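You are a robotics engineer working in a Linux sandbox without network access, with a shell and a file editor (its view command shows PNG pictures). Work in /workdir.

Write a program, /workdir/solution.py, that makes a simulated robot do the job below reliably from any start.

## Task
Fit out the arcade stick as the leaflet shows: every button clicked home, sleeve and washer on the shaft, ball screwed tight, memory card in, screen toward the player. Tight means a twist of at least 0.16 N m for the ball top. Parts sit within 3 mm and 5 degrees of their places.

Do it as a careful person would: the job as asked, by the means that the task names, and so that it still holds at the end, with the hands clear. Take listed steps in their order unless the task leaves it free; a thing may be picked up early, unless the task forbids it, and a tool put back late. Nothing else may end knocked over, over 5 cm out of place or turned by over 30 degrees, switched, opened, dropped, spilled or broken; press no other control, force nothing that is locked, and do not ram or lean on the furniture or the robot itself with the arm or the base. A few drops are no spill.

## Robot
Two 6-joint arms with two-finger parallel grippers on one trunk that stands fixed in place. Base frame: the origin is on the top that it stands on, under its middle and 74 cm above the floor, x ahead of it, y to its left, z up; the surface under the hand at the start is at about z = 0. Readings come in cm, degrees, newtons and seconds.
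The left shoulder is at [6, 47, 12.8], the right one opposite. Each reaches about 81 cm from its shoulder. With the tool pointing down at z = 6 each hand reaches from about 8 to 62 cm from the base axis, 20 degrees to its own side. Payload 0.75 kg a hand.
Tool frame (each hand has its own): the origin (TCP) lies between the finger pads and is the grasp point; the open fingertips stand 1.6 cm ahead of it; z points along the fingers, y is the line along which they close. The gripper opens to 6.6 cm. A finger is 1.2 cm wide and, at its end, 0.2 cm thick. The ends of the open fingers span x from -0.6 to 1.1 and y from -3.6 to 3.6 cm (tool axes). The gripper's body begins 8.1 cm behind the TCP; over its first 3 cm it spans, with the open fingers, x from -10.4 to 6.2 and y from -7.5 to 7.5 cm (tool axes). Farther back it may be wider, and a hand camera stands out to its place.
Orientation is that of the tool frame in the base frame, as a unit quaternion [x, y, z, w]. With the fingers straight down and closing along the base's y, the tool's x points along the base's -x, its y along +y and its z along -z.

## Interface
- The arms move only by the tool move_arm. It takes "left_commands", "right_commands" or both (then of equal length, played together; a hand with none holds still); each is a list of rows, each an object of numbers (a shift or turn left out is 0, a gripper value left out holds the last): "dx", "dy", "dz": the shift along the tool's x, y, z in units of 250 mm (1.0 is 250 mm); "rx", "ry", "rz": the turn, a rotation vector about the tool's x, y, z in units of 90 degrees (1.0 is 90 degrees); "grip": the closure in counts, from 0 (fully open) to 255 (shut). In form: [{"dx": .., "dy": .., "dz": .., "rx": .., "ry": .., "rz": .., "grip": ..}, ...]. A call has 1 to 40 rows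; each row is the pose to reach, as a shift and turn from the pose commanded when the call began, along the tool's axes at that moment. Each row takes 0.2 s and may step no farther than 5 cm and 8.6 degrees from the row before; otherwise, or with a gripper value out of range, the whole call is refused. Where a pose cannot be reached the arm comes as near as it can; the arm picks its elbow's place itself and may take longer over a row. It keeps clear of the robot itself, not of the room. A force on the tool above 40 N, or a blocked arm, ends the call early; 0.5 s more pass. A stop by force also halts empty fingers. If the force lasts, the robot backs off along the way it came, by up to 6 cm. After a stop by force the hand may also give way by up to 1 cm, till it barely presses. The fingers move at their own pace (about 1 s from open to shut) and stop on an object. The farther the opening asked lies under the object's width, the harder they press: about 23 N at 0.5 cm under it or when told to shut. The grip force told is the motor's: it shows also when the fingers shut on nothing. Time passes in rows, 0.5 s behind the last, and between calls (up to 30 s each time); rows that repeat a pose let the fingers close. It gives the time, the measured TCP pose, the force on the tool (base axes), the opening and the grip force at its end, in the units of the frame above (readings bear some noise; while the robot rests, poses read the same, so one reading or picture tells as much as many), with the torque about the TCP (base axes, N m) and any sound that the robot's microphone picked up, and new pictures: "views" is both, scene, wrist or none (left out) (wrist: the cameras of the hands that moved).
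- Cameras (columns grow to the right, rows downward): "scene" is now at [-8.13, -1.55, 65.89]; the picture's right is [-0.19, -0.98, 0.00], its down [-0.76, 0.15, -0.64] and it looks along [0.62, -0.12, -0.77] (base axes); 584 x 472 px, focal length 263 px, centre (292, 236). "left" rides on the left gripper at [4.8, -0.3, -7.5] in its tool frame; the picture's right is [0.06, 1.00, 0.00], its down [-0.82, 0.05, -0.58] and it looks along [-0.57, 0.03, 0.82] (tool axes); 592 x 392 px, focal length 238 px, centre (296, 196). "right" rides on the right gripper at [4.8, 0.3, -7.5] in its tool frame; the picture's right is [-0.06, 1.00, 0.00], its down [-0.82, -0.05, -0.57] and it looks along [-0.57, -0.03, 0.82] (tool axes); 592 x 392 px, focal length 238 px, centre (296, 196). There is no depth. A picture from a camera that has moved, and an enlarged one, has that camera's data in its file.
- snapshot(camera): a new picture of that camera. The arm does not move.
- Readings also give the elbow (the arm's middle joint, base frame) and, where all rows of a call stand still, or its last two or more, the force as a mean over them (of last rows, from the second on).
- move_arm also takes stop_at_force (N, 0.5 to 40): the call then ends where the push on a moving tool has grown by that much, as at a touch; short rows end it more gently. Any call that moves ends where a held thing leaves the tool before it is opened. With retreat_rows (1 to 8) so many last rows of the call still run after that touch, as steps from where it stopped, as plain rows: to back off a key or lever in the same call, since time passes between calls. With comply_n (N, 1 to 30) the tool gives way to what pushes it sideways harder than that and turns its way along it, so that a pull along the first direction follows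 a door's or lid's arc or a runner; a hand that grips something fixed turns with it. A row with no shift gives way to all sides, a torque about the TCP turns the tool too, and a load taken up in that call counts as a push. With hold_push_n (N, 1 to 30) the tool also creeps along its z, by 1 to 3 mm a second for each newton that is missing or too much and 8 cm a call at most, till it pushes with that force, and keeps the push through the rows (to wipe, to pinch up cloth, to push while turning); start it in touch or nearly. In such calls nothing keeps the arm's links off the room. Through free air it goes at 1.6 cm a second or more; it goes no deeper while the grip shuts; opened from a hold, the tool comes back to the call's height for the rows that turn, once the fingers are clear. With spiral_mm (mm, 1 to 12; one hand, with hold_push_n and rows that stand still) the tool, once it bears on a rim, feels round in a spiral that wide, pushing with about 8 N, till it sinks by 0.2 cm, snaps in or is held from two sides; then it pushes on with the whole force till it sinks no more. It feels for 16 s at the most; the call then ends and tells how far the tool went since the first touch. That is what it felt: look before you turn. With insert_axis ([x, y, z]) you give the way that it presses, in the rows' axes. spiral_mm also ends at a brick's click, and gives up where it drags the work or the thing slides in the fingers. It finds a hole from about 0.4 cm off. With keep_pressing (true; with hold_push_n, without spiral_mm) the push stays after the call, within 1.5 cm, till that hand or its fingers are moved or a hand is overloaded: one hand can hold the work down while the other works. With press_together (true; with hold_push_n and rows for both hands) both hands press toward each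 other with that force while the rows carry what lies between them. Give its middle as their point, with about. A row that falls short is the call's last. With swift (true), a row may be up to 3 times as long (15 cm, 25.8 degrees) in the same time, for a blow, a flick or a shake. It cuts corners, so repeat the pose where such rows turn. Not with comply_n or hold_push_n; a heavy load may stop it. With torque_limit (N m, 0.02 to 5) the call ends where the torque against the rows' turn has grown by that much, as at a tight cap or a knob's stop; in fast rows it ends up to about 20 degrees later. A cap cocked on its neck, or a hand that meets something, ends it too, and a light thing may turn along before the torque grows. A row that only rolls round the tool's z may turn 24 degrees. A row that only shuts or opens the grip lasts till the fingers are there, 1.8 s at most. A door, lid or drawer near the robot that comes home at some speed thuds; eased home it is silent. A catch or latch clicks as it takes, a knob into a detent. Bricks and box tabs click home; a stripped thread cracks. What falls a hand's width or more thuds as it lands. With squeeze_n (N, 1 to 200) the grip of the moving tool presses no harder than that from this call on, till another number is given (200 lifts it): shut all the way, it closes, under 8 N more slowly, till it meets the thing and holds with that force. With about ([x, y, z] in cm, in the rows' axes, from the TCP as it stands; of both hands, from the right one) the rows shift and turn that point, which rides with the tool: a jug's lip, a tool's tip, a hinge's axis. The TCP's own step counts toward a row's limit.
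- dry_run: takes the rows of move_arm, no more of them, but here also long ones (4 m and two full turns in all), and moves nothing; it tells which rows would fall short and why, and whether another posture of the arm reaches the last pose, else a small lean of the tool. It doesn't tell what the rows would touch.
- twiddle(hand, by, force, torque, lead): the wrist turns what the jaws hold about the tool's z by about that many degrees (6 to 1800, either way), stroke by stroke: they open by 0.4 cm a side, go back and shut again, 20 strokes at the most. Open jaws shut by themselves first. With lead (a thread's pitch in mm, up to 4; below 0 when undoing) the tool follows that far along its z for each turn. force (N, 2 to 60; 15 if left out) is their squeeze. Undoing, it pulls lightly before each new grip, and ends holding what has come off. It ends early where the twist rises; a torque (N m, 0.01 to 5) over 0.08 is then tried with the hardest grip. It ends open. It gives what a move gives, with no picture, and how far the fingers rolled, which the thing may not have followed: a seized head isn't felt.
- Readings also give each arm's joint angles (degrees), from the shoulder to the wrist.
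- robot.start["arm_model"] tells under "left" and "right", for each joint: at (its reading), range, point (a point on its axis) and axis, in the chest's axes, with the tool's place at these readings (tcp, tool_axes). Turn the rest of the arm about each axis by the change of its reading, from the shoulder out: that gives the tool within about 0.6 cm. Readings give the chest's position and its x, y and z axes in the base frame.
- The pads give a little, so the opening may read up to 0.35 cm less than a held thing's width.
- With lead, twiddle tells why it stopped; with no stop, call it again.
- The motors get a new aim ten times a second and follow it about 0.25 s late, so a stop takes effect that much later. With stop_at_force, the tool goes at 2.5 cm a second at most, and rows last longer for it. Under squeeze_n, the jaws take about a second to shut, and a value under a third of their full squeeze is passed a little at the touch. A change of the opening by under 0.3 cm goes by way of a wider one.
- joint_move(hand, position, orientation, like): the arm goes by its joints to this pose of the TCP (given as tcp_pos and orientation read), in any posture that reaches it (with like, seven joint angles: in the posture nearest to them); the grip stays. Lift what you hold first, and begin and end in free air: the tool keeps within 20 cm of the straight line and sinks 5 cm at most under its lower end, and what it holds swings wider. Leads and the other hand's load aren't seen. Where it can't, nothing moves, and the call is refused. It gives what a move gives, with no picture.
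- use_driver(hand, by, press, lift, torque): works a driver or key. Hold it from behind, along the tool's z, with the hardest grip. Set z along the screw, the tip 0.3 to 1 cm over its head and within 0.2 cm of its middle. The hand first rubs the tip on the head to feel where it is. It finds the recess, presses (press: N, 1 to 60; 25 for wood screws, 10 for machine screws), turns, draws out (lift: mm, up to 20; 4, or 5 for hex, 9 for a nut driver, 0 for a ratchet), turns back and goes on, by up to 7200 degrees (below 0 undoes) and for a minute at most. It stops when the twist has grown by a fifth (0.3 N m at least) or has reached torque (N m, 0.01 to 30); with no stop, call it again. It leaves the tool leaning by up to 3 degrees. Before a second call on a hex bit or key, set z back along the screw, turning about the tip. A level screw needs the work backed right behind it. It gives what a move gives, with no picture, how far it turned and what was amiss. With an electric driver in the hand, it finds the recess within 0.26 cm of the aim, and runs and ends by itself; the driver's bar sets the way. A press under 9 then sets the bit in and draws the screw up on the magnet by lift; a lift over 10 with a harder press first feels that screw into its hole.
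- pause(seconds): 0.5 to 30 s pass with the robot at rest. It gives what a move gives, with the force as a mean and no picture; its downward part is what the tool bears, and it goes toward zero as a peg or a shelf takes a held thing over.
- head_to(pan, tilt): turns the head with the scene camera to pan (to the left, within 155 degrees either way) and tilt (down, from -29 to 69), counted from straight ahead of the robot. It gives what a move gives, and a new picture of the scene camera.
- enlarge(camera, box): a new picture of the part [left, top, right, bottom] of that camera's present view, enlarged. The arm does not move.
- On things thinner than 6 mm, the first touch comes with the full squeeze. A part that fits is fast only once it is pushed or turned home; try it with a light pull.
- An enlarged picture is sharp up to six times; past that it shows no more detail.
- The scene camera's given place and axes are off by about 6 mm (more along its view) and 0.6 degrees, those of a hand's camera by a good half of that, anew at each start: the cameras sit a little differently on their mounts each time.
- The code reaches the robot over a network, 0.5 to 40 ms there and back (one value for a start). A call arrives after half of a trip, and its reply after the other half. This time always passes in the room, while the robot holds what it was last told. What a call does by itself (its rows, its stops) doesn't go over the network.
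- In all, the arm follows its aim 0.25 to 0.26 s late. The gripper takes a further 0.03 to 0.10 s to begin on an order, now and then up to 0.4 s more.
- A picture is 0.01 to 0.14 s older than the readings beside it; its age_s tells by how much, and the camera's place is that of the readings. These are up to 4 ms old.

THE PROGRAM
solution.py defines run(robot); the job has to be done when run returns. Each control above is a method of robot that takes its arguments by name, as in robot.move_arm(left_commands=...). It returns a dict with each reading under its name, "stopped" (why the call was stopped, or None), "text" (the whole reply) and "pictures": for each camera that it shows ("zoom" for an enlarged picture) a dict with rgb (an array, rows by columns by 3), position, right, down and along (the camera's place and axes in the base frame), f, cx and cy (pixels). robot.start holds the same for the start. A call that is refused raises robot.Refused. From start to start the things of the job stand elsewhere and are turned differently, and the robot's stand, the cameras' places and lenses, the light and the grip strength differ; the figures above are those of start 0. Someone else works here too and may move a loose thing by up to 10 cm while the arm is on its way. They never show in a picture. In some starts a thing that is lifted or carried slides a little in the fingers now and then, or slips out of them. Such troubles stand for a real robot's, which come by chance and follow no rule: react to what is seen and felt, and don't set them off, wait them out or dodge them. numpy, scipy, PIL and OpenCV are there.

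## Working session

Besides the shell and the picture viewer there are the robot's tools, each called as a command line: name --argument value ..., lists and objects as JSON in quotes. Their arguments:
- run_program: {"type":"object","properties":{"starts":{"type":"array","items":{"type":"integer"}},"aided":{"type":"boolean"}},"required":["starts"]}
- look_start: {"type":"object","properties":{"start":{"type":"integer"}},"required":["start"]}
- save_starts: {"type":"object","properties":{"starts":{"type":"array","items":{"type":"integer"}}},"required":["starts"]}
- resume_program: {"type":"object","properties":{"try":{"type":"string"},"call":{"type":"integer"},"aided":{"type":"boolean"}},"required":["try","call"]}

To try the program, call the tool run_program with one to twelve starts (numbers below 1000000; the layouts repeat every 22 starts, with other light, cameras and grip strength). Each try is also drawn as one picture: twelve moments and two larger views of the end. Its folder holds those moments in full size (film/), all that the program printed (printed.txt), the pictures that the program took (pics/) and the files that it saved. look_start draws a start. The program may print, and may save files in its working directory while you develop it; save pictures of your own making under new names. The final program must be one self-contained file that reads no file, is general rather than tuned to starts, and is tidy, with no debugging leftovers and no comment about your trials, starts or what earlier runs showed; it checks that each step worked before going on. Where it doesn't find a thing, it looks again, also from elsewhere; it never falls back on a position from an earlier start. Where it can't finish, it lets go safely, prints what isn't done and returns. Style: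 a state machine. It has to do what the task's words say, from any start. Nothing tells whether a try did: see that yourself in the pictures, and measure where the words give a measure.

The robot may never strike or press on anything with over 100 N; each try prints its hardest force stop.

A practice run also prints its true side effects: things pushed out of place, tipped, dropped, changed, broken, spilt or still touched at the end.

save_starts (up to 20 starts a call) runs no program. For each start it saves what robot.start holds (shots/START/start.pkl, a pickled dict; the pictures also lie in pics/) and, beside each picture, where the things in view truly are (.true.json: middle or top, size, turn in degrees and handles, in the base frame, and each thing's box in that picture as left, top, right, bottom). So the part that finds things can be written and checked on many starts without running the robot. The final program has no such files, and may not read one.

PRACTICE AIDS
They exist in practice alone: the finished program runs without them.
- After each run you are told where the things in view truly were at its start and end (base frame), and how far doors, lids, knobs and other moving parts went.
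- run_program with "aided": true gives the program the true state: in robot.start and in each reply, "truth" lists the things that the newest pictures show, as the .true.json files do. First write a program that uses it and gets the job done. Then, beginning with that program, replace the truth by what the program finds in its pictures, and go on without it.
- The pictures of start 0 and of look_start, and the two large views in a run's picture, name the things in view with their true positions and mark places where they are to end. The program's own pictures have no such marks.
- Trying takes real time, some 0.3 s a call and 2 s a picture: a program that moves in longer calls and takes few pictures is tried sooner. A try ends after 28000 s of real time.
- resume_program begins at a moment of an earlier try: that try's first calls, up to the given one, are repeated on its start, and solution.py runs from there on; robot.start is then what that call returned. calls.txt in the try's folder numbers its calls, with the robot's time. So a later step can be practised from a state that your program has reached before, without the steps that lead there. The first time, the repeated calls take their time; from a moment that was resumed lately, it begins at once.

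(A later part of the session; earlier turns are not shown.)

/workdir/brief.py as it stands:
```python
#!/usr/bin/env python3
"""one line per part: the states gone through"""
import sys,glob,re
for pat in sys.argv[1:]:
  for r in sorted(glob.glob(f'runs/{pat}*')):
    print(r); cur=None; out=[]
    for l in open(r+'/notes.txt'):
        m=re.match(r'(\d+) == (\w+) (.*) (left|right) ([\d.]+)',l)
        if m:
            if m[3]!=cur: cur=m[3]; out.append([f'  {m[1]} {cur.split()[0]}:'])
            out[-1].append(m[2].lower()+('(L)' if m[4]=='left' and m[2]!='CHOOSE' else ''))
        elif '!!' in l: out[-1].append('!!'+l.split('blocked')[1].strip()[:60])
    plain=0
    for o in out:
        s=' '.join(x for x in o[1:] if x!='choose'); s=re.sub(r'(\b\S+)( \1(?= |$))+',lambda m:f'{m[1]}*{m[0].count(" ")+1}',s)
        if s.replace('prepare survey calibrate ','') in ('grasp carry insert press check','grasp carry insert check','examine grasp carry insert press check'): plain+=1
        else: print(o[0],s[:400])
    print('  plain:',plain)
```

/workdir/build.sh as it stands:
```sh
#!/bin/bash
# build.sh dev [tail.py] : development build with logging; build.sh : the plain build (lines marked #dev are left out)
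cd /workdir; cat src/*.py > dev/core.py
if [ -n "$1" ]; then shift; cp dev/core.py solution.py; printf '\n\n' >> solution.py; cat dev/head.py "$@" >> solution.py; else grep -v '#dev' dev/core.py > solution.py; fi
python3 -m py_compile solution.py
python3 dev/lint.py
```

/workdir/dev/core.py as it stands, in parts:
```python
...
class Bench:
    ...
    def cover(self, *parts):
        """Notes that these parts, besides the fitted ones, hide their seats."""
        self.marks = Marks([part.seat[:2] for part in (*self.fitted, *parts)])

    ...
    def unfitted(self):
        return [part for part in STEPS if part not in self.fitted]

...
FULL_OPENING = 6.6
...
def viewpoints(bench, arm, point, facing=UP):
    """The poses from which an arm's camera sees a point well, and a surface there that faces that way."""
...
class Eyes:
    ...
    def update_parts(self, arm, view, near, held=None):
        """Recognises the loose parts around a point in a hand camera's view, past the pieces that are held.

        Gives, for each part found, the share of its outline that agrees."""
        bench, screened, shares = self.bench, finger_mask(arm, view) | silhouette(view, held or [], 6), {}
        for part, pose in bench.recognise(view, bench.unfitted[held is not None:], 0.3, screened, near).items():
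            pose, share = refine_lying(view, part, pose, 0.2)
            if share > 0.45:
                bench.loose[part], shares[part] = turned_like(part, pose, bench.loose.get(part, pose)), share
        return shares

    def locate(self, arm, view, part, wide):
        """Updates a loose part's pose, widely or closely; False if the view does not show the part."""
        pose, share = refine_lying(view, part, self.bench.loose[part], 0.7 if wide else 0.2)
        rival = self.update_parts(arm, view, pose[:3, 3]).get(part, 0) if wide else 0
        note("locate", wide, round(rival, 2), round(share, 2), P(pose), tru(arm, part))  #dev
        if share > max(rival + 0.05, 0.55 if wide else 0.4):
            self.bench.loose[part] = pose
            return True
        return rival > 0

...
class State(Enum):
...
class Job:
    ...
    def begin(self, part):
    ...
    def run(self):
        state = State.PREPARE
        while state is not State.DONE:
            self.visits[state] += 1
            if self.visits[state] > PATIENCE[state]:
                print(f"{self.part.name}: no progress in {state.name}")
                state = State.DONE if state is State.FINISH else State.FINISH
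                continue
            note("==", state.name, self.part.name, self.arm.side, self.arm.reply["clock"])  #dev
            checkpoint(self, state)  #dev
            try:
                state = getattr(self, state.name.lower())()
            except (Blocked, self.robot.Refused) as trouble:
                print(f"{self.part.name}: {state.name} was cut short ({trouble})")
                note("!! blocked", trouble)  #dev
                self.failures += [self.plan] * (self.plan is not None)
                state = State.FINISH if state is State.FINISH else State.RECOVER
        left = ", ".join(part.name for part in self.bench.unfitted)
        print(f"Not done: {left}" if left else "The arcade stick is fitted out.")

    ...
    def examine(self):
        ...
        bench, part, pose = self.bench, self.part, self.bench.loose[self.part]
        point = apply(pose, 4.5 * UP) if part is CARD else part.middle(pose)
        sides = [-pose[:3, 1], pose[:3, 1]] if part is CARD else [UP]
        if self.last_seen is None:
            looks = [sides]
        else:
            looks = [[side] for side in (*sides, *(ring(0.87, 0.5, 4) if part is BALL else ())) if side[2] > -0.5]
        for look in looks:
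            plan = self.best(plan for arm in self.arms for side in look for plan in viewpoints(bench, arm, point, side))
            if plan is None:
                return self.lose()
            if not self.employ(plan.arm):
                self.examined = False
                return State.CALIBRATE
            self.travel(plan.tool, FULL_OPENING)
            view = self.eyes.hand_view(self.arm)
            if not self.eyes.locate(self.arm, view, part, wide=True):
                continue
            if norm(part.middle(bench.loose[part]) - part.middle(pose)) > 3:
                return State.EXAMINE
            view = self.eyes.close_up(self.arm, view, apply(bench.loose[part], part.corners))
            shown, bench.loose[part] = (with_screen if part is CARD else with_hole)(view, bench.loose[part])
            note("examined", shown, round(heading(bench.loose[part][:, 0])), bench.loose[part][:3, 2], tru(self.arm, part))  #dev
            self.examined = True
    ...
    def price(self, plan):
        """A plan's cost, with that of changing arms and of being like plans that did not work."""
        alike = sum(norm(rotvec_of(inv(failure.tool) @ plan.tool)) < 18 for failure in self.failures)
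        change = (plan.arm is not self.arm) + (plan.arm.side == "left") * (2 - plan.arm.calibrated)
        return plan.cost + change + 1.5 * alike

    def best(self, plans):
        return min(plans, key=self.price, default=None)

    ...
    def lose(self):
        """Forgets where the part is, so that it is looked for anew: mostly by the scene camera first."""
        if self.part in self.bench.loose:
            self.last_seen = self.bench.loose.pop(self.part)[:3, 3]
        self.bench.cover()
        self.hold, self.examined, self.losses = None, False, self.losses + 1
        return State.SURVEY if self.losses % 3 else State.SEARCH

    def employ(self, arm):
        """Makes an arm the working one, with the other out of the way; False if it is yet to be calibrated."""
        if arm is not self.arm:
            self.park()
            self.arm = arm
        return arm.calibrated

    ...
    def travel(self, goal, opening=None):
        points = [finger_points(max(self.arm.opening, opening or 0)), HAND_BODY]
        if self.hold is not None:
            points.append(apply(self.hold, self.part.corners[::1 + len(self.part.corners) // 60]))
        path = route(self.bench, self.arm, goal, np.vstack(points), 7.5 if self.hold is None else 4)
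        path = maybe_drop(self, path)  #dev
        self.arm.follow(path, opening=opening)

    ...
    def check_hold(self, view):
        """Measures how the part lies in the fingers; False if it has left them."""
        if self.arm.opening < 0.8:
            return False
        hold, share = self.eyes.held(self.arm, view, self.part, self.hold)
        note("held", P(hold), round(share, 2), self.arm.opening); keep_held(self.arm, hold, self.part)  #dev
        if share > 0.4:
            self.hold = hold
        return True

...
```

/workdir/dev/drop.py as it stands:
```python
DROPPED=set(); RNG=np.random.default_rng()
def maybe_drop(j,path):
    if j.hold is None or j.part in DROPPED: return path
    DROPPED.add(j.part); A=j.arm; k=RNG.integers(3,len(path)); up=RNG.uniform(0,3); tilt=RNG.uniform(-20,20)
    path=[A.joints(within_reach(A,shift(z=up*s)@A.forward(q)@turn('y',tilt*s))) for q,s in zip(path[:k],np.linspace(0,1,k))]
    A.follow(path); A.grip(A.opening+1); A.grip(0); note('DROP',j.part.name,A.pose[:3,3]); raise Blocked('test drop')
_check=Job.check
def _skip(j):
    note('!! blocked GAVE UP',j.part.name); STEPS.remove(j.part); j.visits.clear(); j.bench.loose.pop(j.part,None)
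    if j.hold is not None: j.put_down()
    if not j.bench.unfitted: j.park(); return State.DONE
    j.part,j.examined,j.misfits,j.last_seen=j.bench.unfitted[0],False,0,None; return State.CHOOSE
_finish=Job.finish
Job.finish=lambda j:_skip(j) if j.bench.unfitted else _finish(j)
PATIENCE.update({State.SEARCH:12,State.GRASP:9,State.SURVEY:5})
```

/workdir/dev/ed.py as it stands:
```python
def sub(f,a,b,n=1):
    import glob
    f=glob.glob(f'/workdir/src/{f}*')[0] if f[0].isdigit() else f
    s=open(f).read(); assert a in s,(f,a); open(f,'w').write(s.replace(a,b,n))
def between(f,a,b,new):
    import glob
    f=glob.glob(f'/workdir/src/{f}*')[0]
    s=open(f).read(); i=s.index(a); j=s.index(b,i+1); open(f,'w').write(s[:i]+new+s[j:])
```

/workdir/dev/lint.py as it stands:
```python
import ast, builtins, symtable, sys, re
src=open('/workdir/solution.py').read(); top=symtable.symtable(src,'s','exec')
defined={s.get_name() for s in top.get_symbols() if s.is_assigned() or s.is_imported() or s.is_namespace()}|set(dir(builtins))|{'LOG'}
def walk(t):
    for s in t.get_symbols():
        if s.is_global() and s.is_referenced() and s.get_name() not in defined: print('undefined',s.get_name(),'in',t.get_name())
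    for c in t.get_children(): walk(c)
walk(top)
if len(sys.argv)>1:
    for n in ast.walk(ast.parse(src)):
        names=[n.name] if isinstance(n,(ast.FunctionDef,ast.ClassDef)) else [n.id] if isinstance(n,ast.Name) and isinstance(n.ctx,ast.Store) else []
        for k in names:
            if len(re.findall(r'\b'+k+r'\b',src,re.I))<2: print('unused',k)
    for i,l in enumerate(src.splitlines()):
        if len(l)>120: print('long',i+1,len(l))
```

View /tmp/m1.png

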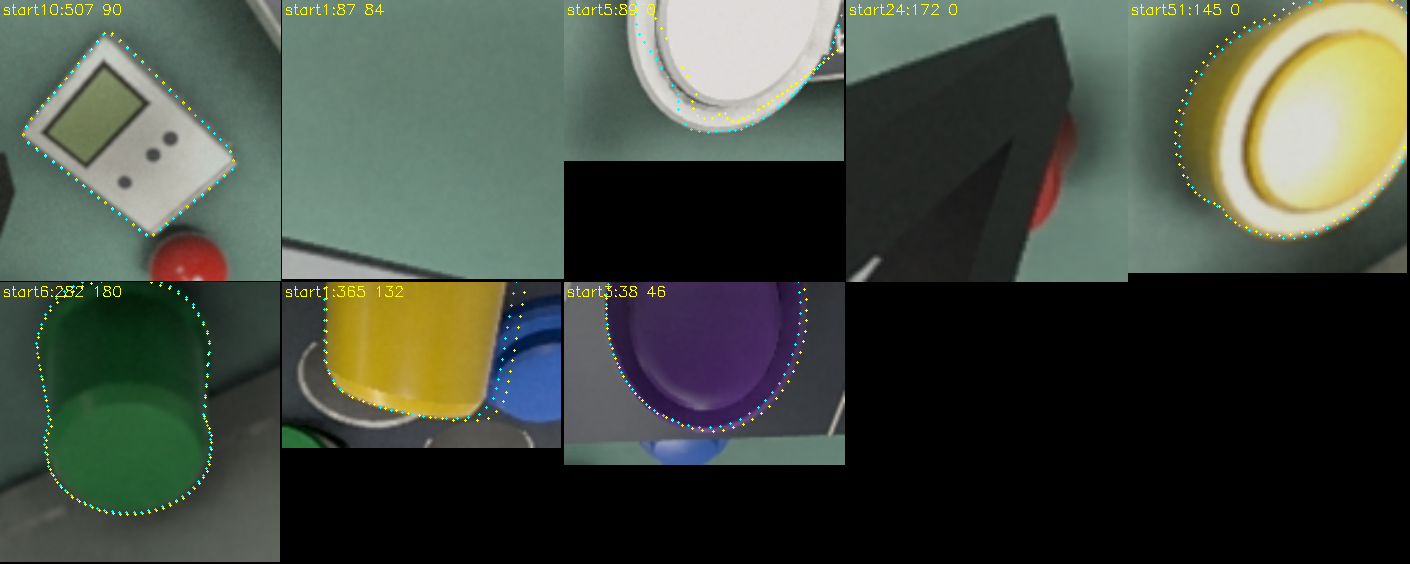

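```bash
cd /workdir && for r in runs/031* runs/030*; do awk -v r=$r '/ == /{p=$4} /locate/ && p=="memory"{printf "%s:%s %s %s/%s z%s | ", substr(r,6),$1,substr($3,1,1),$4,$5,$NF}' $r/notes.txt | sed 's/z\[(\[[^]]*\],[^,]*,/t/g; s/)\]//g; s/[0-9]*_start//g'; echo; done
```

```text
1:717 T 0/0.7 z0 | 1:720 T 0.97/0.97 z0 | 1:722 F 0/0.84 z0 | 1:741 T 0.91/0.92 z90 | 1:744 T 0.97/0.97 z90 | 1:746 F 0/0.91 z90 | 1:762 T 0.73/0.98 z90 | 1:765 T 0.95/1.0 z90 | 1:767 F 0/0.62 z90 | 1:787 T 0.67/0.75 z90 | 1:790 T 1.0/1.0 z90 | 1:792 F 0/0.83 z90 | 1:811 T 0.94/0.77 z90 | 1:814 T 0.97/0.95 z90 | 1:816 F 0/0.92 z90 | 1:835 T 0.77/0.81 z180 | 1:838 T 0.97/0.97 z180 | 1:840 F 0/0.91 z180 | 
10:483 T 0.89/0.89 z0 | 10:486 T 0.66/0.66 z0 | 10:488 F 0/0.75 z0 | 10:507 T 0.45/0.52 z90 | 10:510 T 0.75/0.75 z90 | 10:512 F 0/0.73 z90 | 10:531 T 0.98/0.72 z90 | 10:534 T 0.98/0.98 z90 | 10:536 F 0/0.97 z90 | 10:554 T 0.78/0.77 z0 | 10:557 T 0.95/0.95 z0 | 10:559 F 0/0.86 z0 | 
3:754 T 0/0.89 z0 | 3:765 T 0.91/0.92 z0 | 3:767 F 0/0.75 z0 | 3:791 T 0.83/0.84 z90 | 3:794 T 0.98/0.98 z90 | 3:796 F 0/0.89 z90 | 3:810 T 0.91/0.06 z90 | 3:812 T 0.95/0.95 z90 | 3:815 T 0/0.59 z90 | 3:817 F 0/0.88 z90 | 
5:669 T 0.97/0.97 z0 | 5:672 T 0.47/0.47 z0 | 5:674 F 0/0.72 z0 | 5:699 T 0.92/0.89 z90 | 5:702 T 0.73/0.73 z90 | 5:704 F 0/0.67 z90 | 5:725 T 0.86/0.75 z90 | 5:728 T 0.97/0.64 z90 | 5:730 F 0/0.94 z90 | 5:747 T 0.58/0.52 z58 | 5:750 T 0/0.33 z58 | 5:759 T 0.62/0.62 z58 | 5:762 T 0/0.25 z58 | 5:771 T 0.58/0.59 z58 | 5:774 T 0/0.23 z58 | 5:783 T 0.62/0.62 z58 | 5:786 T 0/0.27 z58 | 5:795 T 0.61/0.61 z58 | 5:798 T 0/0.27 z58 | 
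6:612 T 0/0.61 z0 | 6:615 T 0.91/0.89 z0 | 6:617 F 0/0.94 z0 | 6:636 T 0.75/0.78 z0 | 6:646 T 0.8/0.81 z0 | 6:656 T 0.78/0.78 z0 | 6:666 T 0.8/0.8 z0 | 6:676 T 0.83/0.84 z0 | 
7:646 T 0/0.89 z0 | 7:649 T 0.92/0.89 z0 | 7:651 F 0/0.67 z0 | 7:676 T 0/0.8 z90 | 7:679 T 0.75/0.75 z90 | 7:681 F 0/0.66 z90 | 7:702 T 0.75/0.72 z90 | 7:705 T 0.72/0.72 z90 | 7:707 F 0/0.61 z90 | 7:731 T 0.78/0.64 z90 | 7:734 T 0.77/0.77 z90 | 7:736 F 0/0.58 z90 | 7:758 T 0.75/0.7 z90 | 7:761 T 0.7/0.75 z90 | 7:763 F 0/0.61 z90 | 7:781 T 0.75/0.69 z90 | 7:784 T 0.75/0.75 z90 | 7:786 F 0/0.62 z90 | 7:807 T 0.75/0.8 z90 | 7:810 T 0.72/0.7 z90 | 7:812 F 0/0.66 z90 | 7:831 T 0.72/0.64 z90 | 7:834 T 0.77/0.77 z90 | 7:836 F 0/0.58 z90 | 7:855 T 0.58/0.8 z90 | 7:858 T 0.48/0.56 z90 | 7:860 F 0/0.8 z90 | 
```

```bash
cd /workdir && cat > /tmp/e.py <<'EOF'
from ed import *
sub('60','if share > 0.45:','if share > 0.4:')
sub('60','0.55 if wide else 0.4','0.5 if wide else 0.4')
sub('70','self.failures += [self.plan] * (self.plan is not None)','self.failures.append(self.plan)')
sub('70','< 18 for failure in self.failures)','< 18 for failure in self.failures if failure)')
sub('70','''        self.bench.cover()
''','''        self.bench.cover()
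        self.failures.append(self.plan)
''')
sub('70','''            plan = self.best(plan for arm in self.arms for side in look for plan in viewpoints(bench, arm, point, side))
            if plan is None:
                return self.lose()
            if not self.employ(plan.arm):
                self.examined = False
                return State.CALIBRATE
            self.travel(plan.tool, FULL_OPENING)
''','''            self.plan = self.best(plan for arm, side in itertools.product(self.arms, look)
                                  for plan in viewpoints(bench, arm, point, side))
            if self.plan is None:
                return self.lose()
            if not self.employ(self.plan.arm):
                self.examined = False
                return State.CALIBRATE
            self.travel(self.plan.tool, FULL_OPENING)
''')
sub('dev/drop.py','''STEPS.remove(j.part); j.visits.clear(); j.bench.loose.pop(j.part,None)''','''STEPS.remove(j.part)''')
sub('dev/drop.py','''j.part,j.examined,j.misfits,j.last_seen=j.bench.unfitted[0],False,0,None; return''','''j.begin(j.bench.unfitted[0]); return''')
EOF
./py /tmp/e.py && ./build.sh dev
```

```text
(no output)
```

run_program --starts '[31,44,45,46,47,48,49,50,73,52,54,28]' --aided true

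```text
start 31: the program ran to its end; ended at 2918 s after 1443 calls; force stops 0; side effects: none; picture: runs/033_start31/film.png
truly, at the start (base frame, cm): arcade stick case middle [29.1, -15.8, 4.5], turned -93.0 degrees; shaft sleeve middle [9.1, 7.5, 0.7], turned 73.0 degrees; dust washer middle [18.9, 5.4, 1.9], turned -85.0 degrees; memory card middle [17.2, 14.2, 3.3], turned 179.0 degrees; large red button middle [13.7, -10.7, 1.5], turned 45.0 degrees; large yellow button middle [41.4, -34.8, 1.5], turned -36.0 degrees; large green button middle [13.8, -35.9, 1.5], turned -69.0 degrees; large blue button middle [45.2, -24.4, 1.5], turned -9.0 degrees; large white button middle [10.5, -23.8, 1.5], turned -60.0 degrees; large purple button middle [43.6, -14.4, 1.5], turned -148.0 degrees; small orange button middle [27.6, -46.8, 1.5], turned 7.0 degrees; small pink button middle [39.1, 4.7, 1.5], turned 2.0 degrees; ball top middle [25.3, 0.1, 1.7], turned -17.0 degrees; leaflet middle [59.1, 53.0, 13.3], turned -90.0 degrees; red scrap tray middle [36.3, 34.0, 1.3], turned -90.0 degrees; new fan middle [23.3, 35.5, 2.8], turned -90.0 degrees
truly, at the end (base frame, cm): arcade stick case middle [29.1, -15.7, 4.5], turned -93.0 degrees; shaft sleeve middle [28.4, -6.9, 6.6], turned -31.0 degrees; dust washer middle [28.3, -6.9, 5.4], turned -154.0 degrees; memory card middle [35.5, -13.8, 5.0], turned -93.0 degrees; large red button middle [24.5, -16.3, 4.6], turned 39.0 degrees; large yellow button middle [25.6, -20.1, 4.6], turned 1.0 degrees; large green button middle [25.4, -23.9, 4.6], turned -77.0 degrees; large blue button middle [28.5, -17.2, 4.6], turned 9.0 degrees; large white button middle [29.6, -21.0, 4.6], turned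 -93.0 degrees; large purple button middle [29.4, -24.8, 4.6], turned -149.0 degrees; small orange button middle [35.0, -22.8, 4.6], turned 48.0 degrees; small pink button middle [34.8, -26.6, 4.6], turned -14.0 degrees; ball top middle [44.1, -47.3, 1.6], turned 147.0 degrees; new fan middle [23.3, 35.5, 2.8], turned -90.0 degrees; fan holder middle [23.3, 35.5, 0.9], turned -90.0 degrees; red scrap tray middle [36.3, 34.0, 1.3], turned -90.0 degrees
ball top: no progress in EXAMINE
Not done: ball top

start 44: the program ran to its end; ended at 811 s after 532 calls; force stops 0; side effects: none; picture: runs/033_start44/film.png
truly, at the start (base frame, cm): arcade stick case middle [26.3, -18.9, 4.5], turned 179.0 degrees; shaft sleeve middle [36.0, 13.1, 1.3], turned -81.0 degrees; dust washer middle [25.0, -3.1, 1.9], turned -89.0 degrees; memory card middle [33.3, 17.3, 3.3], turned 4.0 degrees; large red button middle [43.9, -41.3, 1.5], turned -6.0 degrees; large yellow button middle [48.3, -21.7, 1.5], turned 59.0 degrees; large green button middle [36.5, -37.3, 1.5], turned -29.0 degrees; large blue button middle [41.8, -3.7, 1.5], turned 20.0 degrees; large white button middle [47.4, -31.8, 1.5], turned -69.0 degrees; large purple button middle [16.5, -38.0, 1.5], turned -53.0 degrees; small orange button middle [37.5, 1.7, 1.5], turned 71.0 degrees; small pink button middle [47.1, -8.2, 1.5], turned -80.0 degrees; ball top middle [47.7, -1.9, 1.6], turned 18.0 degrees; red scrap tray middle [41.3, 34.0, 1.3], turned -90.0 degrees; new fan middle [28.3, 35.5, 2.8], turned -90.0 degrees; fan holder middle [28.3, 35.5, 0.9], turned -90.0 degrees
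truly, at the end (base frame, cm): arcade stick case middle [26.2, -19.2, 4.5], turned 178.0 degrees; shaft sleeve middle [35.0, -18.3, 6.6], turned -112.0 degrees; dust washer middle [35.0, -18.2, 5.4], turned -63.0 degrees; memory card middle [28.2, -25.5, 5.0], turned 178.0 degrees; large red button middle [25.5, -14.6, 4.6], turned 9.0 degrees; large yellow button middle [21.7, -15.8, 4.6], turned 55.0 degrees; large green button middle [17.9, -15.7, 4.6], turned 10.0 degrees; large blue button middle [24.7, -18.6, 4.6], turned 24.0 degrees; large white button middle [20.9, -19.8, 4.6], turned -58.0 degrees; large purple button middle [17.1, -19.7, 4.6], turned -25.0 degrees; small orange button middle [19.2, -25.2, 4.6], turned 68.0 degrees; small pink button middle [15.4, -25.1, 4.6], turned -43.0 degrees; ball top middle [35.0, -18.3, 9.7], turned 76.0 degrees; new fan middle [28.3, 35.5, 2.8], turned -90.0 degrees; fan holder middle [28.3, 35.5, 0.9], turned -90.0 degrees; memory module middle [25.0, -62.6, 2.4], turned 0.0 degrees
The arcade stick is fitted out.

start 45: the program ran to its end; ended at 749 s after 506 calls; force stops 0; side effects: none; picture: runs/033_start45/film.png
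truly, at the start (base frame, cm): arcade stick case middle [29.2, -13.5, 4.5], turned -89.0 degrees; shaft sleeve middle [22.8, 15.9, 1.3], turned -179.0 degrees; dust washer middle [25.4, 4.8, 1.9], turned -90.0 degrees; memory card middle [43.6, -5.8, 3.3], turned 135.0 degrees; large red button middle [44.8, -15.6, 1.5], turned -73.0 degrees; large yellow button middle [15.3, -30.3, 1.5], turned 115.0 degrees; large green button middle [35.8, -46.3, 1.5], turned 92.0 degrees; large blue button middle [16.2, -2.1, 1.5], turned -87.0 degrees; large white button middle [42.2, -27.9, 1.5], turned -176.0 degrees; large purple button middle [16.3, -16.6, 1.5], turned 75.0 degrees; small orange button middle [39.4, -34.1, 1.5], turned 125.0 degrees; small pink button middle [2.0, -33.5, 1.5], turned 80.0 degrees; ball top middle [42.8, 0.7, 1.6], turned -175.0 degrees; leaflet middle [59.2, 53.0, 13.3], turned -90.0 degrees; red scrap tray middle [36.3, 34.0, 1.3], turned -90.0 degrees; new fan middle [23.3, 35.5, 2.8], turned -90.0 degrees
truly, at the end (base frame, cm): arcade stick case middle [28.7, -14.0, 4.5], turned -87.0 degrees; shaft sleeve middle [27.0, -5.3, 6.6], turned -153.0 degrees; dust washer middle [27.0, -5.2, 5.4], turned -136.0 degrees; memory card middle [34.7, -11.4, 5.0], turned -87.0 degrees; large red button middle [24.1, -15.0, 4.6], turned -76.0 degrees; large yellow button middle [25.6, -18.8, 4.6], turned 105.0 degrees; large green button middle [25.8, -22.5, 4.6], turned 127.0 degrees; large blue button middle [28.2, -15.5, 4.6], turned -30.0 degrees; large white button middle [29.7, -19.2, 4.6], turned -127.0 degrees; large purple button middle [29.9, -23.0, 4.6], turned 128.0 degrees; small orange button middle [35.2, -20.4, 4.6], turned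 160.0 degrees; small pink button middle [35.5, -24.2, 4.6], turned 22.0 degrees; ball top middle [27.0, -5.3, 9.7], turned -62.0 degrees; new fan middle [23.3, 35.5, 2.8], turned -90.0 degrees; red scrap tray middle [36.3, 34.0, 1.3], turned -90.0 degrees; fan holder middle [23.3, 35.5, 0.9], turned -90.0 degrees
The arcade stick is fitted out.

start 46: the program ran to its end; ended at 672 s after 455 calls; force stops 0; side effects: none; picture: runs/033_start46/film.png
truly, at the start (base frame, cm): arcade stick case middle [35.5, -19.1, 4.5], turned -94.0 degrees; shaft sleeve middle [33.1, 12.3, 1.3], turned -136.0 degrees; dust washer middle [33.2, 0.6, 1.9], turned -84.0 degrees; memory card middle [46.1, 1.8, 3.3], turned -125.0 degrees; large red button middle [20.1, -49.0, 1.5], turned 37.0 degrees; large yellow button middle [55.7, -43.7, 1.5], turned 157.0 degrees; large green button middle [48.8, -22.4, 1.5], turned 3.0 degrees; large blue button middle [12.7, -18.2, 1.5], turned 138.0 degrees; large white button middle [31.8, -55.5, 1.5], turned -152.0 degrees; large purple button middle [38.9, -41.8, 1.5], turned 137.0 degrees; small orange button middle [37.6, -51.1, 1.5], turned 172.0 degrees; small pink button middle [21.9, -37.4, 1.5], turned 24.0 degrees; ball top middle [20.5, -1.2, 1.6], turned -109.0 degrees; leaflet middle [64.2, 48.0, 13.3], turned -90.0 degrees; new fan middle [28.3, 30.5, 2.8], turned -90.0 degrees; red scrap tray middle [41.3, 29.0, 1.3], turned -90.0 degrees
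truly, at the end (base frame, cm): arcade stick case middle [35.4, -19.2, 4.5], turned -94.0 degrees; shaft sleeve middle [34.7, -10.4, 6.6], turned -147.0 degrees; dust washer middle [34.7, -10.4, 5.4], turned -130.0 degrees; memory card middle [41.7, -17.4, 5.0], turned -94.0 degrees; large red button middle [30.8, -19.7, 4.6], turned 100.0 degrees; large yellow button middle [31.8, -23.6, 4.6], turned -91.0 degrees; large green button middle [31.6, -27.4, 4.6], turned -143.0 degrees; large blue button middle [34.7, -20.7, 4.6], turned 123.0 degrees; large white button middle [35.8, -24.6, 4.6], turned -37.0 degrees; large purple button middle [35.5, -28.3, 4.6], turned 161.0 degrees; small orange button middle [41.2, -26.4, 4.6], turned -146.0 degrees; small pink button middle [40.9, -30.2, 4.6], turned 23.0 degrees; ball top middle [34.8, -10.4, 9.7], turned -8.0 degrees; new fan middle [28.3, 30.5, 2.8], turned -90.0 degrees; fan holder middle [28.3, 30.5, 0.9], turned -90.0 degrees; red scrap tray middle [41.3, 29.0, 1.3], turned -90.0 degrees
The arcade stick is fitted out.

start 47: the program ran to its end; ended at 767 s after 515 calls; force stops 0; side effects: none; picture: runs/033_start47/film.png
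truly, at the start (base frame, cm): arcade stick case middle [27.4, -16.9, 4.5], turned -93.0 degrees; shaft sleeve middle [31.9, 3.3, 1.3], turned -131.0 degrees; dust washer middle [15.2, 7.1, 1.9], turned -93.0 degrees; memory card middle [43.2, 16.2, 3.3], turned -34.0 degrees; large red button middle [50.7, -38.3, 1.5], turned 165.0 degrees; large yellow button middle [42.5, -22.8, 1.5], turned 5.0 degrees; large green button middle [20.3, -42.3, 1.5], turned 80.0 degrees; large blue button middle [26.5, -35.3, 1.5], turned 112.0 degrees; large white button middle [43.2, -47.9, 1.5], turned 18.0 degrees; large purple button middle [34.4, -40.8, 1.5], turned 163.0 degrees; small orange button middle [11.2, -17.5, 1.5], turned 4.0 degrees; small pink button middle [40.9, -33.1, 1.5], turned -64.0 degrees; ball top middle [42.2, 4.4, 1.6], turned 15.0 degrees; leaflet middle [59.1, 53.0, 13.3], turned -90.0 degrees; red scrap tray middle [36.3, 34.0, 1.3], turned -90.0 degrees; new fan middle [23.3, 35.5, 2.8], turned -90.0 degrees
truly, at the end (base frame, cm): arcade stick case middle [27.2, -17.0, 4.5], turned -92.0 degrees; shaft sleeve middle [26.4, -8.2, 6.6], turned -159.0 degrees; dust washer middle [26.4, -8.2, 5.4], turned -154.0 degrees; memory card middle [33.4, -15.0, 5.0], turned -92.0 degrees; large red button middle [22.5, -17.6, 4.6], turned 151.0 degrees; large yellow button middle [23.7, -21.5, 4.6], turned -1.0 degrees; large green button middle [23.5, -25.3, 4.6], turned 99.0 degrees; large blue button middle [26.5, -18.5, 4.6], turned 92.0 degrees; large white button middle [27.7, -22.3, 4.6], turned 54.0 degrees; large purple button middle [27.5, -26.1, 4.6], turned -171.0 degrees; small orange button middle [33.1, -24.1, 4.6], turned -36.0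 degrees; small pink button middle [33.0, -27.9, 4.6], turned -55.0 degrees; ball top middle [26.3, -8.2, 9.7], turned 103.0 degrees; new fan middle [23.3, 35.5, 2.8], turned -90.0 degrees; red scrap tray middle [36.3, 34.0, 1.3], turned -90.0 degrees; fan holder middle [23.3, 35.5, 0.9], turned -90.0 degrees
The arcade stick is fitted out.

start 48: the program ran to its end; ended at 755 s after 519 calls; force stops 0; side effects: none; picture: runs/033_start48/film.png
truly, at the start (base frame, cm): arcade stick case middle [31.2, -12.2, 4.5], turned -87.0 degrees; shaft sleeve middle [49.4, -2.7, 1.3], turned 60.0 degrees; dust washer middle [30.4, 11.0, 1.9], turned -84.0 degrees; memory card middle [48.9, -16.0, 3.3], turned 4.0 degrees; large red button middle [25.3, -30.2, 1.5], turned 170.0 degrees; large yellow button middle [13.5, -32.1, 1.5], turned -110.0 degrees; large green button middle [37.5, -48.4, 1.5], turned -56.0 degrees; large blue button middle [15.2, -14.3, 1.5], turned -97.0 degrees; large white button middle [48.4, -44.9, 1.5], turned 138.0 degrees; large purple button middle [45.0, -23.0, 1.5], turned 116.0 degrees; small orange button middle [32.3, -42.1, 1.5], turned 53.0 degrees; small pink button middle [42.8, -31.8, 1.5], turned 72.0 degrees; ball top middle [51.5, 12.8, 1.6], turned -164.0 degrees; peg holder middle [30.4, 11.0, 1.2], turned -84.0 degrees; processor fan middle [40.0, -63.5, 0.8], turned -90.0 degrees; memory module middle [25.0, -62.5, 2.4], turned 0.0 degrees
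truly, at the end (base frame, cm): arcade stick case middle [30.9, -12.5, 4.5], turned -85.0 degrees; shaft sleeve middle [28.9, -3.8, 6.6], turned 26.0 degrees; dust washer middle [28.9, -3.8, 5.4], turned -121.0 degrees; memory card middle [36.9, -9.8, 5.0], turned -85.0 degrees; large red button middle [26.4, -13.7, 4.6], turned 164.0 degrees; large yellow button middle [28.0, -17.4, 4.6], turned -120.0 degrees; large green button middle [28.3, -21.2, 4.6], turned -6.0 degrees; large blue button middle [30.4, -14.1, 4.6], turned -105.0 degrees; large white button middle [32.0, -17.8, 4.6], turned -175.0 degrees; large purple button middle [32.3, -21.5, 4.6], turned 152.0 degrees; small orange button middle [37.6, -18.8, 4.6], turned 83.0 degrees; small pink button middle [37.9, -22.6, 4.6], turned 105.0 degrees; ball top middle [29.0, -3.9, 9.7], turned -144.0 degrees; new fan middle [28.3, 35.5, 2.8], turned -90.0 degrees; fan holder middle [28.3, 35.5, 0.9], turned -90.0 degrees; memory module middle [25.0, -62.5, 2.4], turned 0.0 degrees
The arcade stick is fitted out.

start 49: the program ran to its end; ended at 796 s after 528 calls; force stops 0; side effects: none; picture: runs/033_start49/film.png
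truly, at the start (base frame, cm): arcade stick case middle [27.8, -13.4, 4.5], turned -89.0 degrees; shaft sleeve middle [8.6, -18.0, 1.3], turned -26.0 degrees; dust washer middle [23.4, 10.6, 1.9], turned -94.0 degrees; memory card middle [38.1, 9.7, 3.3], turned -110.0 degrees; large red button middle [13.1, -30.5, 1.5], turned 118.0 degrees; large yellow button middle [29.9, -32.2, 1.5], turned -99.0 degrees; large green button middle [25.8, -46.8, 1.5], turned -51.0 degrees; large blue button middle [53.7, -43.9, 1.5], turned -171.0 degrees; large white button middle [40.0, -36.1, 1.5], turned 150.0 degrees; large purple button middle [13.5, -10.9, 1.5], turned 54.0 degrees; small orange button middle [25.0, -38.8, 1.5], turned 1.0 degrees; small pink button middle [40.8, -17.1, 1.5], turned -130.0 degrees; ball top middle [11.2, 2.7, 1.6], turned -14.0 degrees; leaflet middle [59.1, 53.0, 13.3], turned -90.0 degrees; red scrap tray middle [36.3, 34.0, 1.3], turned -90.0 degrees; new fan middle [23.3, 35.5, 2.8], turned -90.0 degrees
truly, at the end (base frame, cm): arcade stick case middle [27.8, -13.4, 4.5], turned -89.0 degrees; shaft sleeve middle [24.1, -7.9, 6.6], turned -98.0 degrees; dust washer middle [22.3, -12.4, 7.2], turned 46.0 degrees; memory card middle [33.9, -11.0, 5.0], turned -88.0 degrees; large red button middle [23.2, -14.3, 4.6], turned 104.0 degrees; large yellow button middle [24.6, -18.0, 4.6], turned -100.0 degrees; large green button middle [24.7, -21.8, 4.6], turned -11.0 degrees; large blue button middle [27.2, -14.9, 4.6], turned -93.0 degrees; large white button middle [28.6, -18.6, 4.6], turned 169.0 degrees; large purple button middle [28.7, -22.4, 4.6], turned 11.0 degrees; small orange button middle [34.2, -20.0, 4.6], turned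 35.0 degrees; small pink button middle [34.2, -23.8, 4.6], turned -100.0 degrees; ball top middle [11.2, 2.7, 1.6], turned -14.0 degrees; new fan middle [23.3, 35.5, 2.8], turned -90.0 degrees; fan holder middle [23.3, 35.5, 0.9], turned -90.0 degrees; red scrap tray middle [36.3, 34.0, 1.3], turned -90.0 degrees
washer: INSERT was cut short (stopped in row 4 (right hand): the held thing left the tool; the commanded pose is now the measured one)
washer: no progress in SEARCH
Not done: washer, ball top

start 50: the program ran to its end; ended at 740 s after 500 calls; force stops 0; side effects: none; picture: runs/033_start50/film.png
truly, at the start (base frame, cm): arcade stick case middle [31.9, -17.3, 4.5], turned -89.0 degrees; shaft sleeve middle [19.3, -18.5, 1.3], turned -38.0 degrees; dust washer middle [39.8, 1.6, 1.9], turned -86.0 degrees; memory card middle [44.9, -24.5, 3.3], turned 83.0 degrees; large red button middle [40.6, -39.2, 1.5], turned 123.0 degrees; large yellow button middle [46.3, -36.2, 1.5], turned -175.0 degrees; large green button middle [13.7, -25.6, 1.5], turned -136.0 degrees; large blue button middle [18.5, -48.3, 1.5], turned -72.0 degrees; large white button middle [42.9, -50.6, 1.5], turned 9.0 degrees; large purple button middle [52.1, -42.4, 1.5], turned 37.0 degrees; small orange button middle [22.9, -35.3, 1.5], turned -94.0 degrees; small pink button middle [34.3, -44.2, 1.5], turned -144.0 degrees; ball top middle [27.4, 10.1, 1.6], turned -127.0 degrees; leaflet middle [64.2, 48.0, 13.3], turned -90.0 degrees; new fan middle [28.3, 30.5, 2.8], turned -90.0 degrees; red scrap tray middle [41.3, 29.0, 1.3], turned -90.0 degrees
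truly, at the end (base frame, cm): arcade stick case middle [31.7, -17.5, 4.5], turned -88.0 degrees; shaft sleeve middle [30.2, -8.7, 6.6], turned -16.0 degrees; dust washer middle [30.2, -8.7, 5.4], turned -126.0 degrees; memory card middle [37.8, -15.1, 5.0], turned -88.0 degrees; large red button middle [27.1, -18.4, 4.6], turned 163.0 degrees; large yellow button middle [28.5, -22.2, 4.6], turned -167.0 degrees; large green button middle [28.6, -26.0, 4.6], turned -168.0 degrees; large blue button middle [31.1, -19.0, 4.6], turned -34.0 degrees; large white button middle [32.5, -22.7, 4.6], turned 65.0 degrees; large purple button middle [32.6, -26.5, 4.6], turned -8.0 degrees; small orange button middle [38.1, -24.1, 4.6], turned -96.0 degrees; small pink button middle [38.2, -27.9, 4.6], turned -120.0 degrees; ball top middle [30.2, -8.7, 9.7], turned -21.0 degrees; new fan middle [28.3, 30.5, 2.8], turned -90.0 degrees; fan holder middle [28.3, 30.5, 0.9], turned -90.0 degrees; memory module middle [25.0, -67.5, 2.4], turned 0.0 degrees
The arcade stick is fitted out.

start 73: the program ran to its end; ended at 875 s after 561 calls; force stops 0; side effects: none; picture: runs/033_start73/film.png
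truly, at the start (base frame, cm): arcade stick case middle [27.9, -13.2, 4.5], turned -91.0 degrees; shaft sleeve middle [37.6, 7.7, 1.3], turned 62.0 degrees; dust washer middle [22.1, 10.2, 1.9], turned -95.0 degrees; memory card middle [5.6, -8.4, 3.3], turned -109.0 degrees; large red button middle [18.3, -37.8, 1.5], turned 8.0 degrees; large yellow button middle [30.6, -31.8, 1.5], turned 65.0 degrees; large green button middle [44.0, -32.6, 1.5], turned -87.0 degrees; large blue button middle [42.3, -26.1, 1.5], turned -7.0 degrees; large white button middle [44.2, -18.2, 1.5], turned 87.0 degrees; large purple button middle [38.3, -34.6, 1.5], turned -1.0 degrees; small orange button middle [44.3, -13.1, 1.5], turned 111.0 degrees; small pink button middle [27.7, -43.5, 1.5], turned 45.0 degrees; ball top middle [36.9, 13.8, 1.6], turned 12.0 degrees; leaflet middle [59.2, 53.0, 13.3], turned -90.0 degrees; red scrap tray middle [36.3, 34.0, 1.3], turned -90.0 degrees; new fan middle [23.3, 35.5, 2.8], turned -90.0 degrees
truly, at the end (base frame, cm): arcade stick case middle [27.8, -13.0, 4.5], turned -91.0 degrees; shaft sleeve middle [26.8, -4.1, 6.6], turned -5.0 degrees; dust washer middle [26.8, -4.1, 5.4], turned -108.0 degrees; memory card middle [34.1, -10.8, 5.0], turned -91.0 degrees; large red button middle [23.2, -13.7, 4.6], turned 21.0 degrees; large yellow button middle [24.5, -17.5, 4.6], turned 32.0 degrees; large green button middle [24.4, -21.3, 4.6], turned -102.0 degrees; large blue button middle [27.2, -14.5, 4.6], turned 11.0 degrees; large white button middle [28.5, -18.3, 4.6], turned 92.0 degrees; large purple button middle [28.4, -22.1, 4.6], turned 10.0 degrees; small orange button middle [33.9, -19.8, 4.6], turned 101.0 degrees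; small pink button middle [33.9, -23.6, 4.6], turned 77.0 degrees; ball top middle [26.7, -4.1, 9.7], turned -2.0 degrees; new fan middle [23.3, 35.5, 2.8], turned -90.0 degrees; red scrap tray middle [36.3, 34.0, 1.3], turned -90.0 degrees; fan holder middle [23.3, 35.5, 0.9], turned -90.0 degrees
The arcade stick is fitted out.

start 52: the program ran to its end; ended at 677 s after 480 calls; force stops 0; side effects: none; picture: runs/033_start52/film.png
truly, at the start (base frame, cm): arcade stick case middle [32.6, -14.6, 4.5], turned -83.0 degrees; shaft sleeve middle [47.3, 0.7, 1.3], turned 3.0 degrees; dust washer middle [34.1, 9.0, 1.9], turned -98.0 degrees; memory card middle [41.0, 21.3, 3.3], turned -116.0 degrees; large red button middle [31.9, -49.2, 1.5], turned 55.0 degrees; large yellow button middle [35.8, -36.4, 1.5], turned 127.0 degrees; large green button middle [47.9, -16.7, 1.5], turned 122.0 degrees; large blue button middle [15.6, -29.5, 1.5], turned -109.0 degrees; large white button middle [47.2, -48.1, 1.5], turned 105.0 degrees; large purple button middle [17.4, -17.3, 1.5], turned -133.0 degrees; small orange button middle [28.5, -41.8, 1.5], turned 179.0 degrees; small pink button middle [47.8, -33.0, 1.5], turned 152.0 degrees; ball top middle [49.4, -9.2, 1.6], turned -90.0 degrees; peg holder middle [34.1, 9.0, 1.2], turned -98.0 degrees; new fan middle [28.3, 35.5, 2.8], turned -90.0 degrees; red scrap tray middle [41.3, 34.0, 1.3], turned -90.0 degrees
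truly, at the end (base frame, cm): arcade stick case middle [32.5, -14.6, 4.5], turned -82.0 degrees; shaft sleeve middle [30.1, -6.0, 6.6], turned -28.0 degrees; dust washer middle [30.1, -6.1, 5.4], turned -149.0 degrees; memory card middle [38.3, -11.6, 5.0], turned -82.0 degrees; large red button middle [28.0, -16.0, 4.6], turned 138.0 degrees; large yellow button middle [29.8, -19.6, 4.6], turned 163.0 degrees; large green button middle [30.3, -23.4, 4.6], turned 117.0 degrees; large blue button middle [32.1, -16.2, 4.6], turned -101.0 degrees; large white button middle [33.9, -19.8, 4.6], turned 152.0 degrees; large purple button middle [34.4, -23.5, 4.6], turned -159.0 degrees; small orange button middle [39.5, -20.5, 4.6], turned -138.0 degrees; small pink button middle [40.0, -24.3, 4.6], turned 154.0 degrees; ball top middle [30.1, -6.1, 9.7], turned -52.0 degrees; new fan middle [28.3, 35.5, 2.8], turned -90.0 degrees; fan holder middle [28.3, 35.5, 0.9], turned -90.0 degrees; memory module middle [25.0, -62.5, 2.4], turned 0.0 degrees
The arcade stick is fitted out.

start 54: the program ran to its end; ended at 719 s after 496 calls; force stops 0; side effects: none; picture: runs/033_start54/film.png
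truly, at the start (base frame, cm): arcade stick case middle [23.6, -13.4, 4.5], turned -102.0 degrees; dust washer middle [25.1, 10.5, 1.9], turned -105.0 degrees; memory card middle [42.5, 4.2, 3.3], turned -82.0 degrees; large red button middle [27.0, -37.9, 1.5], turned 146.0 degrees; large yellow button middle [42.7, -33.8, 1.5], turned 24.0 degrees; large green button middle [17.0, -34.7, 1.5], turned 65.0 degrees; large blue button middle [41.6, -41.1, 1.5], turned 78.0 degrees; large white button middle [51.4, -33.2, 1.5], turned 156.0 degrees; large purple button middle [24.5, -46.4, 1.5], turned -12.0 degrees; small orange button middle [35.8, -34.8, 1.5], turned -118.0 degrees; small pink button middle [40.8, -24.6, 1.5], turned 166.0 degrees; ball top middle [42.3, -6.8, 1.6], turned -48.0 degrees; leaflet middle [59.2, 53.0, 13.3], turned -90.0 degrees; red scrap tray middle [36.3, 34.0, 1.3], turned -90.0 degrees; new fan middle [23.3, 35.5, 2.8], turned -90.0 degrees; memory module middle [20.0, -62.6, 2.4], turned 0.0 degrees
truly, at the end (base frame, cm): arcade stick case middle [23.2, -14.0, 4.5], turned -101.0 degrees; shaft sleeve middle [23.7, -5.2, 6.6], turned -138.0 degrees; dust washer middle [23.7, -5.2, 5.4], turned -161.0 degrees; memory card middle [29.7, -13.1, 5.0], turned -101.0 degrees; large red button middle [18.5, -13.9, 4.6], turned -150.0 degrees; large yellow button middle [19.1, -17.9, 4.6], turned 46.0 degrees; large green button middle [18.3, -21.6, 4.6], turned 64.0 degrees; large blue button middle [22.3, -15.4, 4.6], turned 129.0 degrees; large white button middle [22.8, -19.3, 4.6], turned 112.0 degrees; large purple button middle [22.1, -23.1, 4.6], turned 39.0 degrees; small orange button middle [27.9, -21.9, 4.6],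 turned -81.0 degrees; small pink button middle [27.2, -25.6, 4.6], turned 169.0 degrees; ball top middle [23.7, -5.1, 9.7], turned 60.0 degrees; new fan middle [23.3, 35.5, 2.8], turned -90.0 degrees; fan holder middle [23.3, 35.5, 0.9], turned -90.0 degrees; red scrap tray middle [36.3, 34.0, 1.3], turned -90.0 degrees
The arcade stick is fitted out.

start 28: the program ran to its end; ended at 752 s after 521 calls; force stops 0; side effects: none; picture: runs/033_start28/film.png
truly, at the start (base frame, cm): arcade stick case middle [31.9, -17.3, 4.5], turned -89.0 degrees; shaft sleeve middle [19.3, -18.5, 1.3], turned -38.0 degrees; dust washer middle [39.8, 1.6, 1.9], turned -86.0 degrees; memory card middle [44.9, -24.5, 3.3], turned 83.0 degrees; large red button middle [40.6, -39.2, 1.5], turned 123.0 degrees; large yellow button middle [46.3, -36.2, 1.5], turned -175.0 degrees; large green button middle [13.7, -25.6, 1.5], turned -136.0 degrees; large blue button middle [18.5, -48.3, 1.5], turned -72.0 degrees; large white button middle [42.9, -50.6, 1.5], turned 9.0 degrees; large purple button middle [52.1, -42.4, 1.5], turned 37.0 degrees; small orange button middle [22.9, -35.3, 1.5], turned -94.0 degrees; small pink button middle [34.3, -44.2, 1.5], turned -144.0 degrees; ball top middle [27.4, 10.1, 1.6], turned -127.0 degrees; leaflet middle [64.2, 48.0, 13.3], turned -90.0 degrees; new fan middle [28.3, 30.5, 2.8], turned -90.0 degrees; red scrap tray middle [41.3, 29.0, 1.3], turned -90.0 degrees
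truly, at the end (base frame, cm): arcade stick case middle [31.9, -17.3, 4.5], turned -89.0 degrees; shaft sleeve middle [30.6, -8.6, 6.6], turned -29.0 degrees; dust washer middle [30.6, -8.5, 5.4], turned -130.0 degrees; memory card middle [38.1, -15.0, 5.0], turned -89.0 degrees; large red button middle [27.3, -18.2, 4.6], turned 169.0 degrees; large yellow button middle [28.7, -22.0, 4.6], turned -164.0 degrees; large green button middle [28.7, -25.8, 4.6], turned -155.0 degrees; large blue button middle [31.3, -18.8, 4.6], turned -11.0 degrees; large white button middle [32.7, -22.6, 4.6], turned 66.0 degrees; large purple button middle [32.7, -26.4, 4.6], turned 8.0 degrees; small orange button middle [38.2, -24.1, 4.6], turned -102.0 degrees; small pink button middle [38.3, -27.9, 4.6], turned -99.0 degrees; ball top middle [30.6, -8.6, 9.7], turned -22.0 degrees; new fan middle [28.3, 30.5, 2.8], turned -90.0 degrees; fan holder middle [28.3, 30.5, 0.9], turned -90.0 degrees; memory module middle [25.0, -67.5, 2.4], turned 0.0 degrees
The arcade stick is fitted out.
```

```bash
cd /workdir; ./brief.py 033 | cut -c1-900
```

```text
runs/033_start28
  77 blue: grasp carry insert press check*2 survey grasp carry insert press check
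  405 ball: examine grasp put_down examine grasp carry insert thread screw*7 tighten check finish
  plain: 10
runs/033_start31
  324 sleeve: grasp put_down grasp carry insert check*2
  404 ball: examine grasp put_down examine grasp put_down examine grasp carry insert*3 put_down examine grasp carry insert*3 put_down examine grasp put_down examine grasp put_down examine grasp put_down examine grasp carry insert*3 put_down examine grasp carry insert*3 put_down examine grasp put_down examine grasp put_down examine grasp carry insert*3 put_down examine grasp carry insert*3 put_down examine gra
  plain: 10
runs/033_start44
  278 memory: examine calibrate(L) grasp(L) put_down(L) examine(L) grasp carry insert press check
  414 ball: examine grasp put_down examine grasp carry insert thread screw*7 tighten check finish
  plain: 10
runs/033_start45
  314 sleeve: calibrate(L) grasp(L) carry(L) insert(L) check(L)
  382 ball: examine grasp put_down examine grasp carry insert thread screw*7 tighten check finish
  plain: 10
runs/033_start46
  379 ball: examine grasp carry insert thread screw*7 tighten check finish
  plain: 11
runs/033_start47
  270 memory: examine calibrate(L) grasp(L) put_down(L) examine(L) grasp carry insert press check
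  402 ball: examine grasp put_down examine grasp carry insert thread screw*7 tighten check finish
  plain: 10
runs/033_start48
  388 ball: examine calibrate(L) examine(L) grasp(L) put_down(L) examine(L) grasp carry insert thread screw*7 tighten check finish
  plain: 11
runs/033_start49
  355 washer: grasp carry insert !!stopped in row 4 (right hand): the held thing left the tool; recover carry insert check*2 survey search*10 survey search*3 calibrate(L) search(L)*3 search*4 search(L) survey search*3 search(L) search*6 survey search*10 survey(L) finish(L)
  plain: 10
runs/033_start50
  386 ball: examine grasp put_down examine grasp carry insert thread screw*7 tighten check finish
  plain: 11
runs/033_start52
  271 memory: examine calibrate(L) examine(L) grasp(L) put_down(L) examine(L) grasp carry insert press check
  397 ball: examine grasp carry insert thread screw*7 tighten check finish
  plain: 10
runs/033_start54
  415 ball: examine grasp carry insert thread screw*7 tighten check finish
  plain: 11
runs/033_start73
  285 memory: examine grasp carry insert*3 put_down examine grasp carry insert press check
  397 sleeve: calibrate(L) grasp(L) carry(L) insert(L) check(L)
  436 washer: grasp(L) carry(L) insert(L) check(L)
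  464 ball: examine(L) grasp(L) carry(L) insert(L) thread(L) screw(L)*7 tighten(L) check(L) finish(L)
  plain: 8
```

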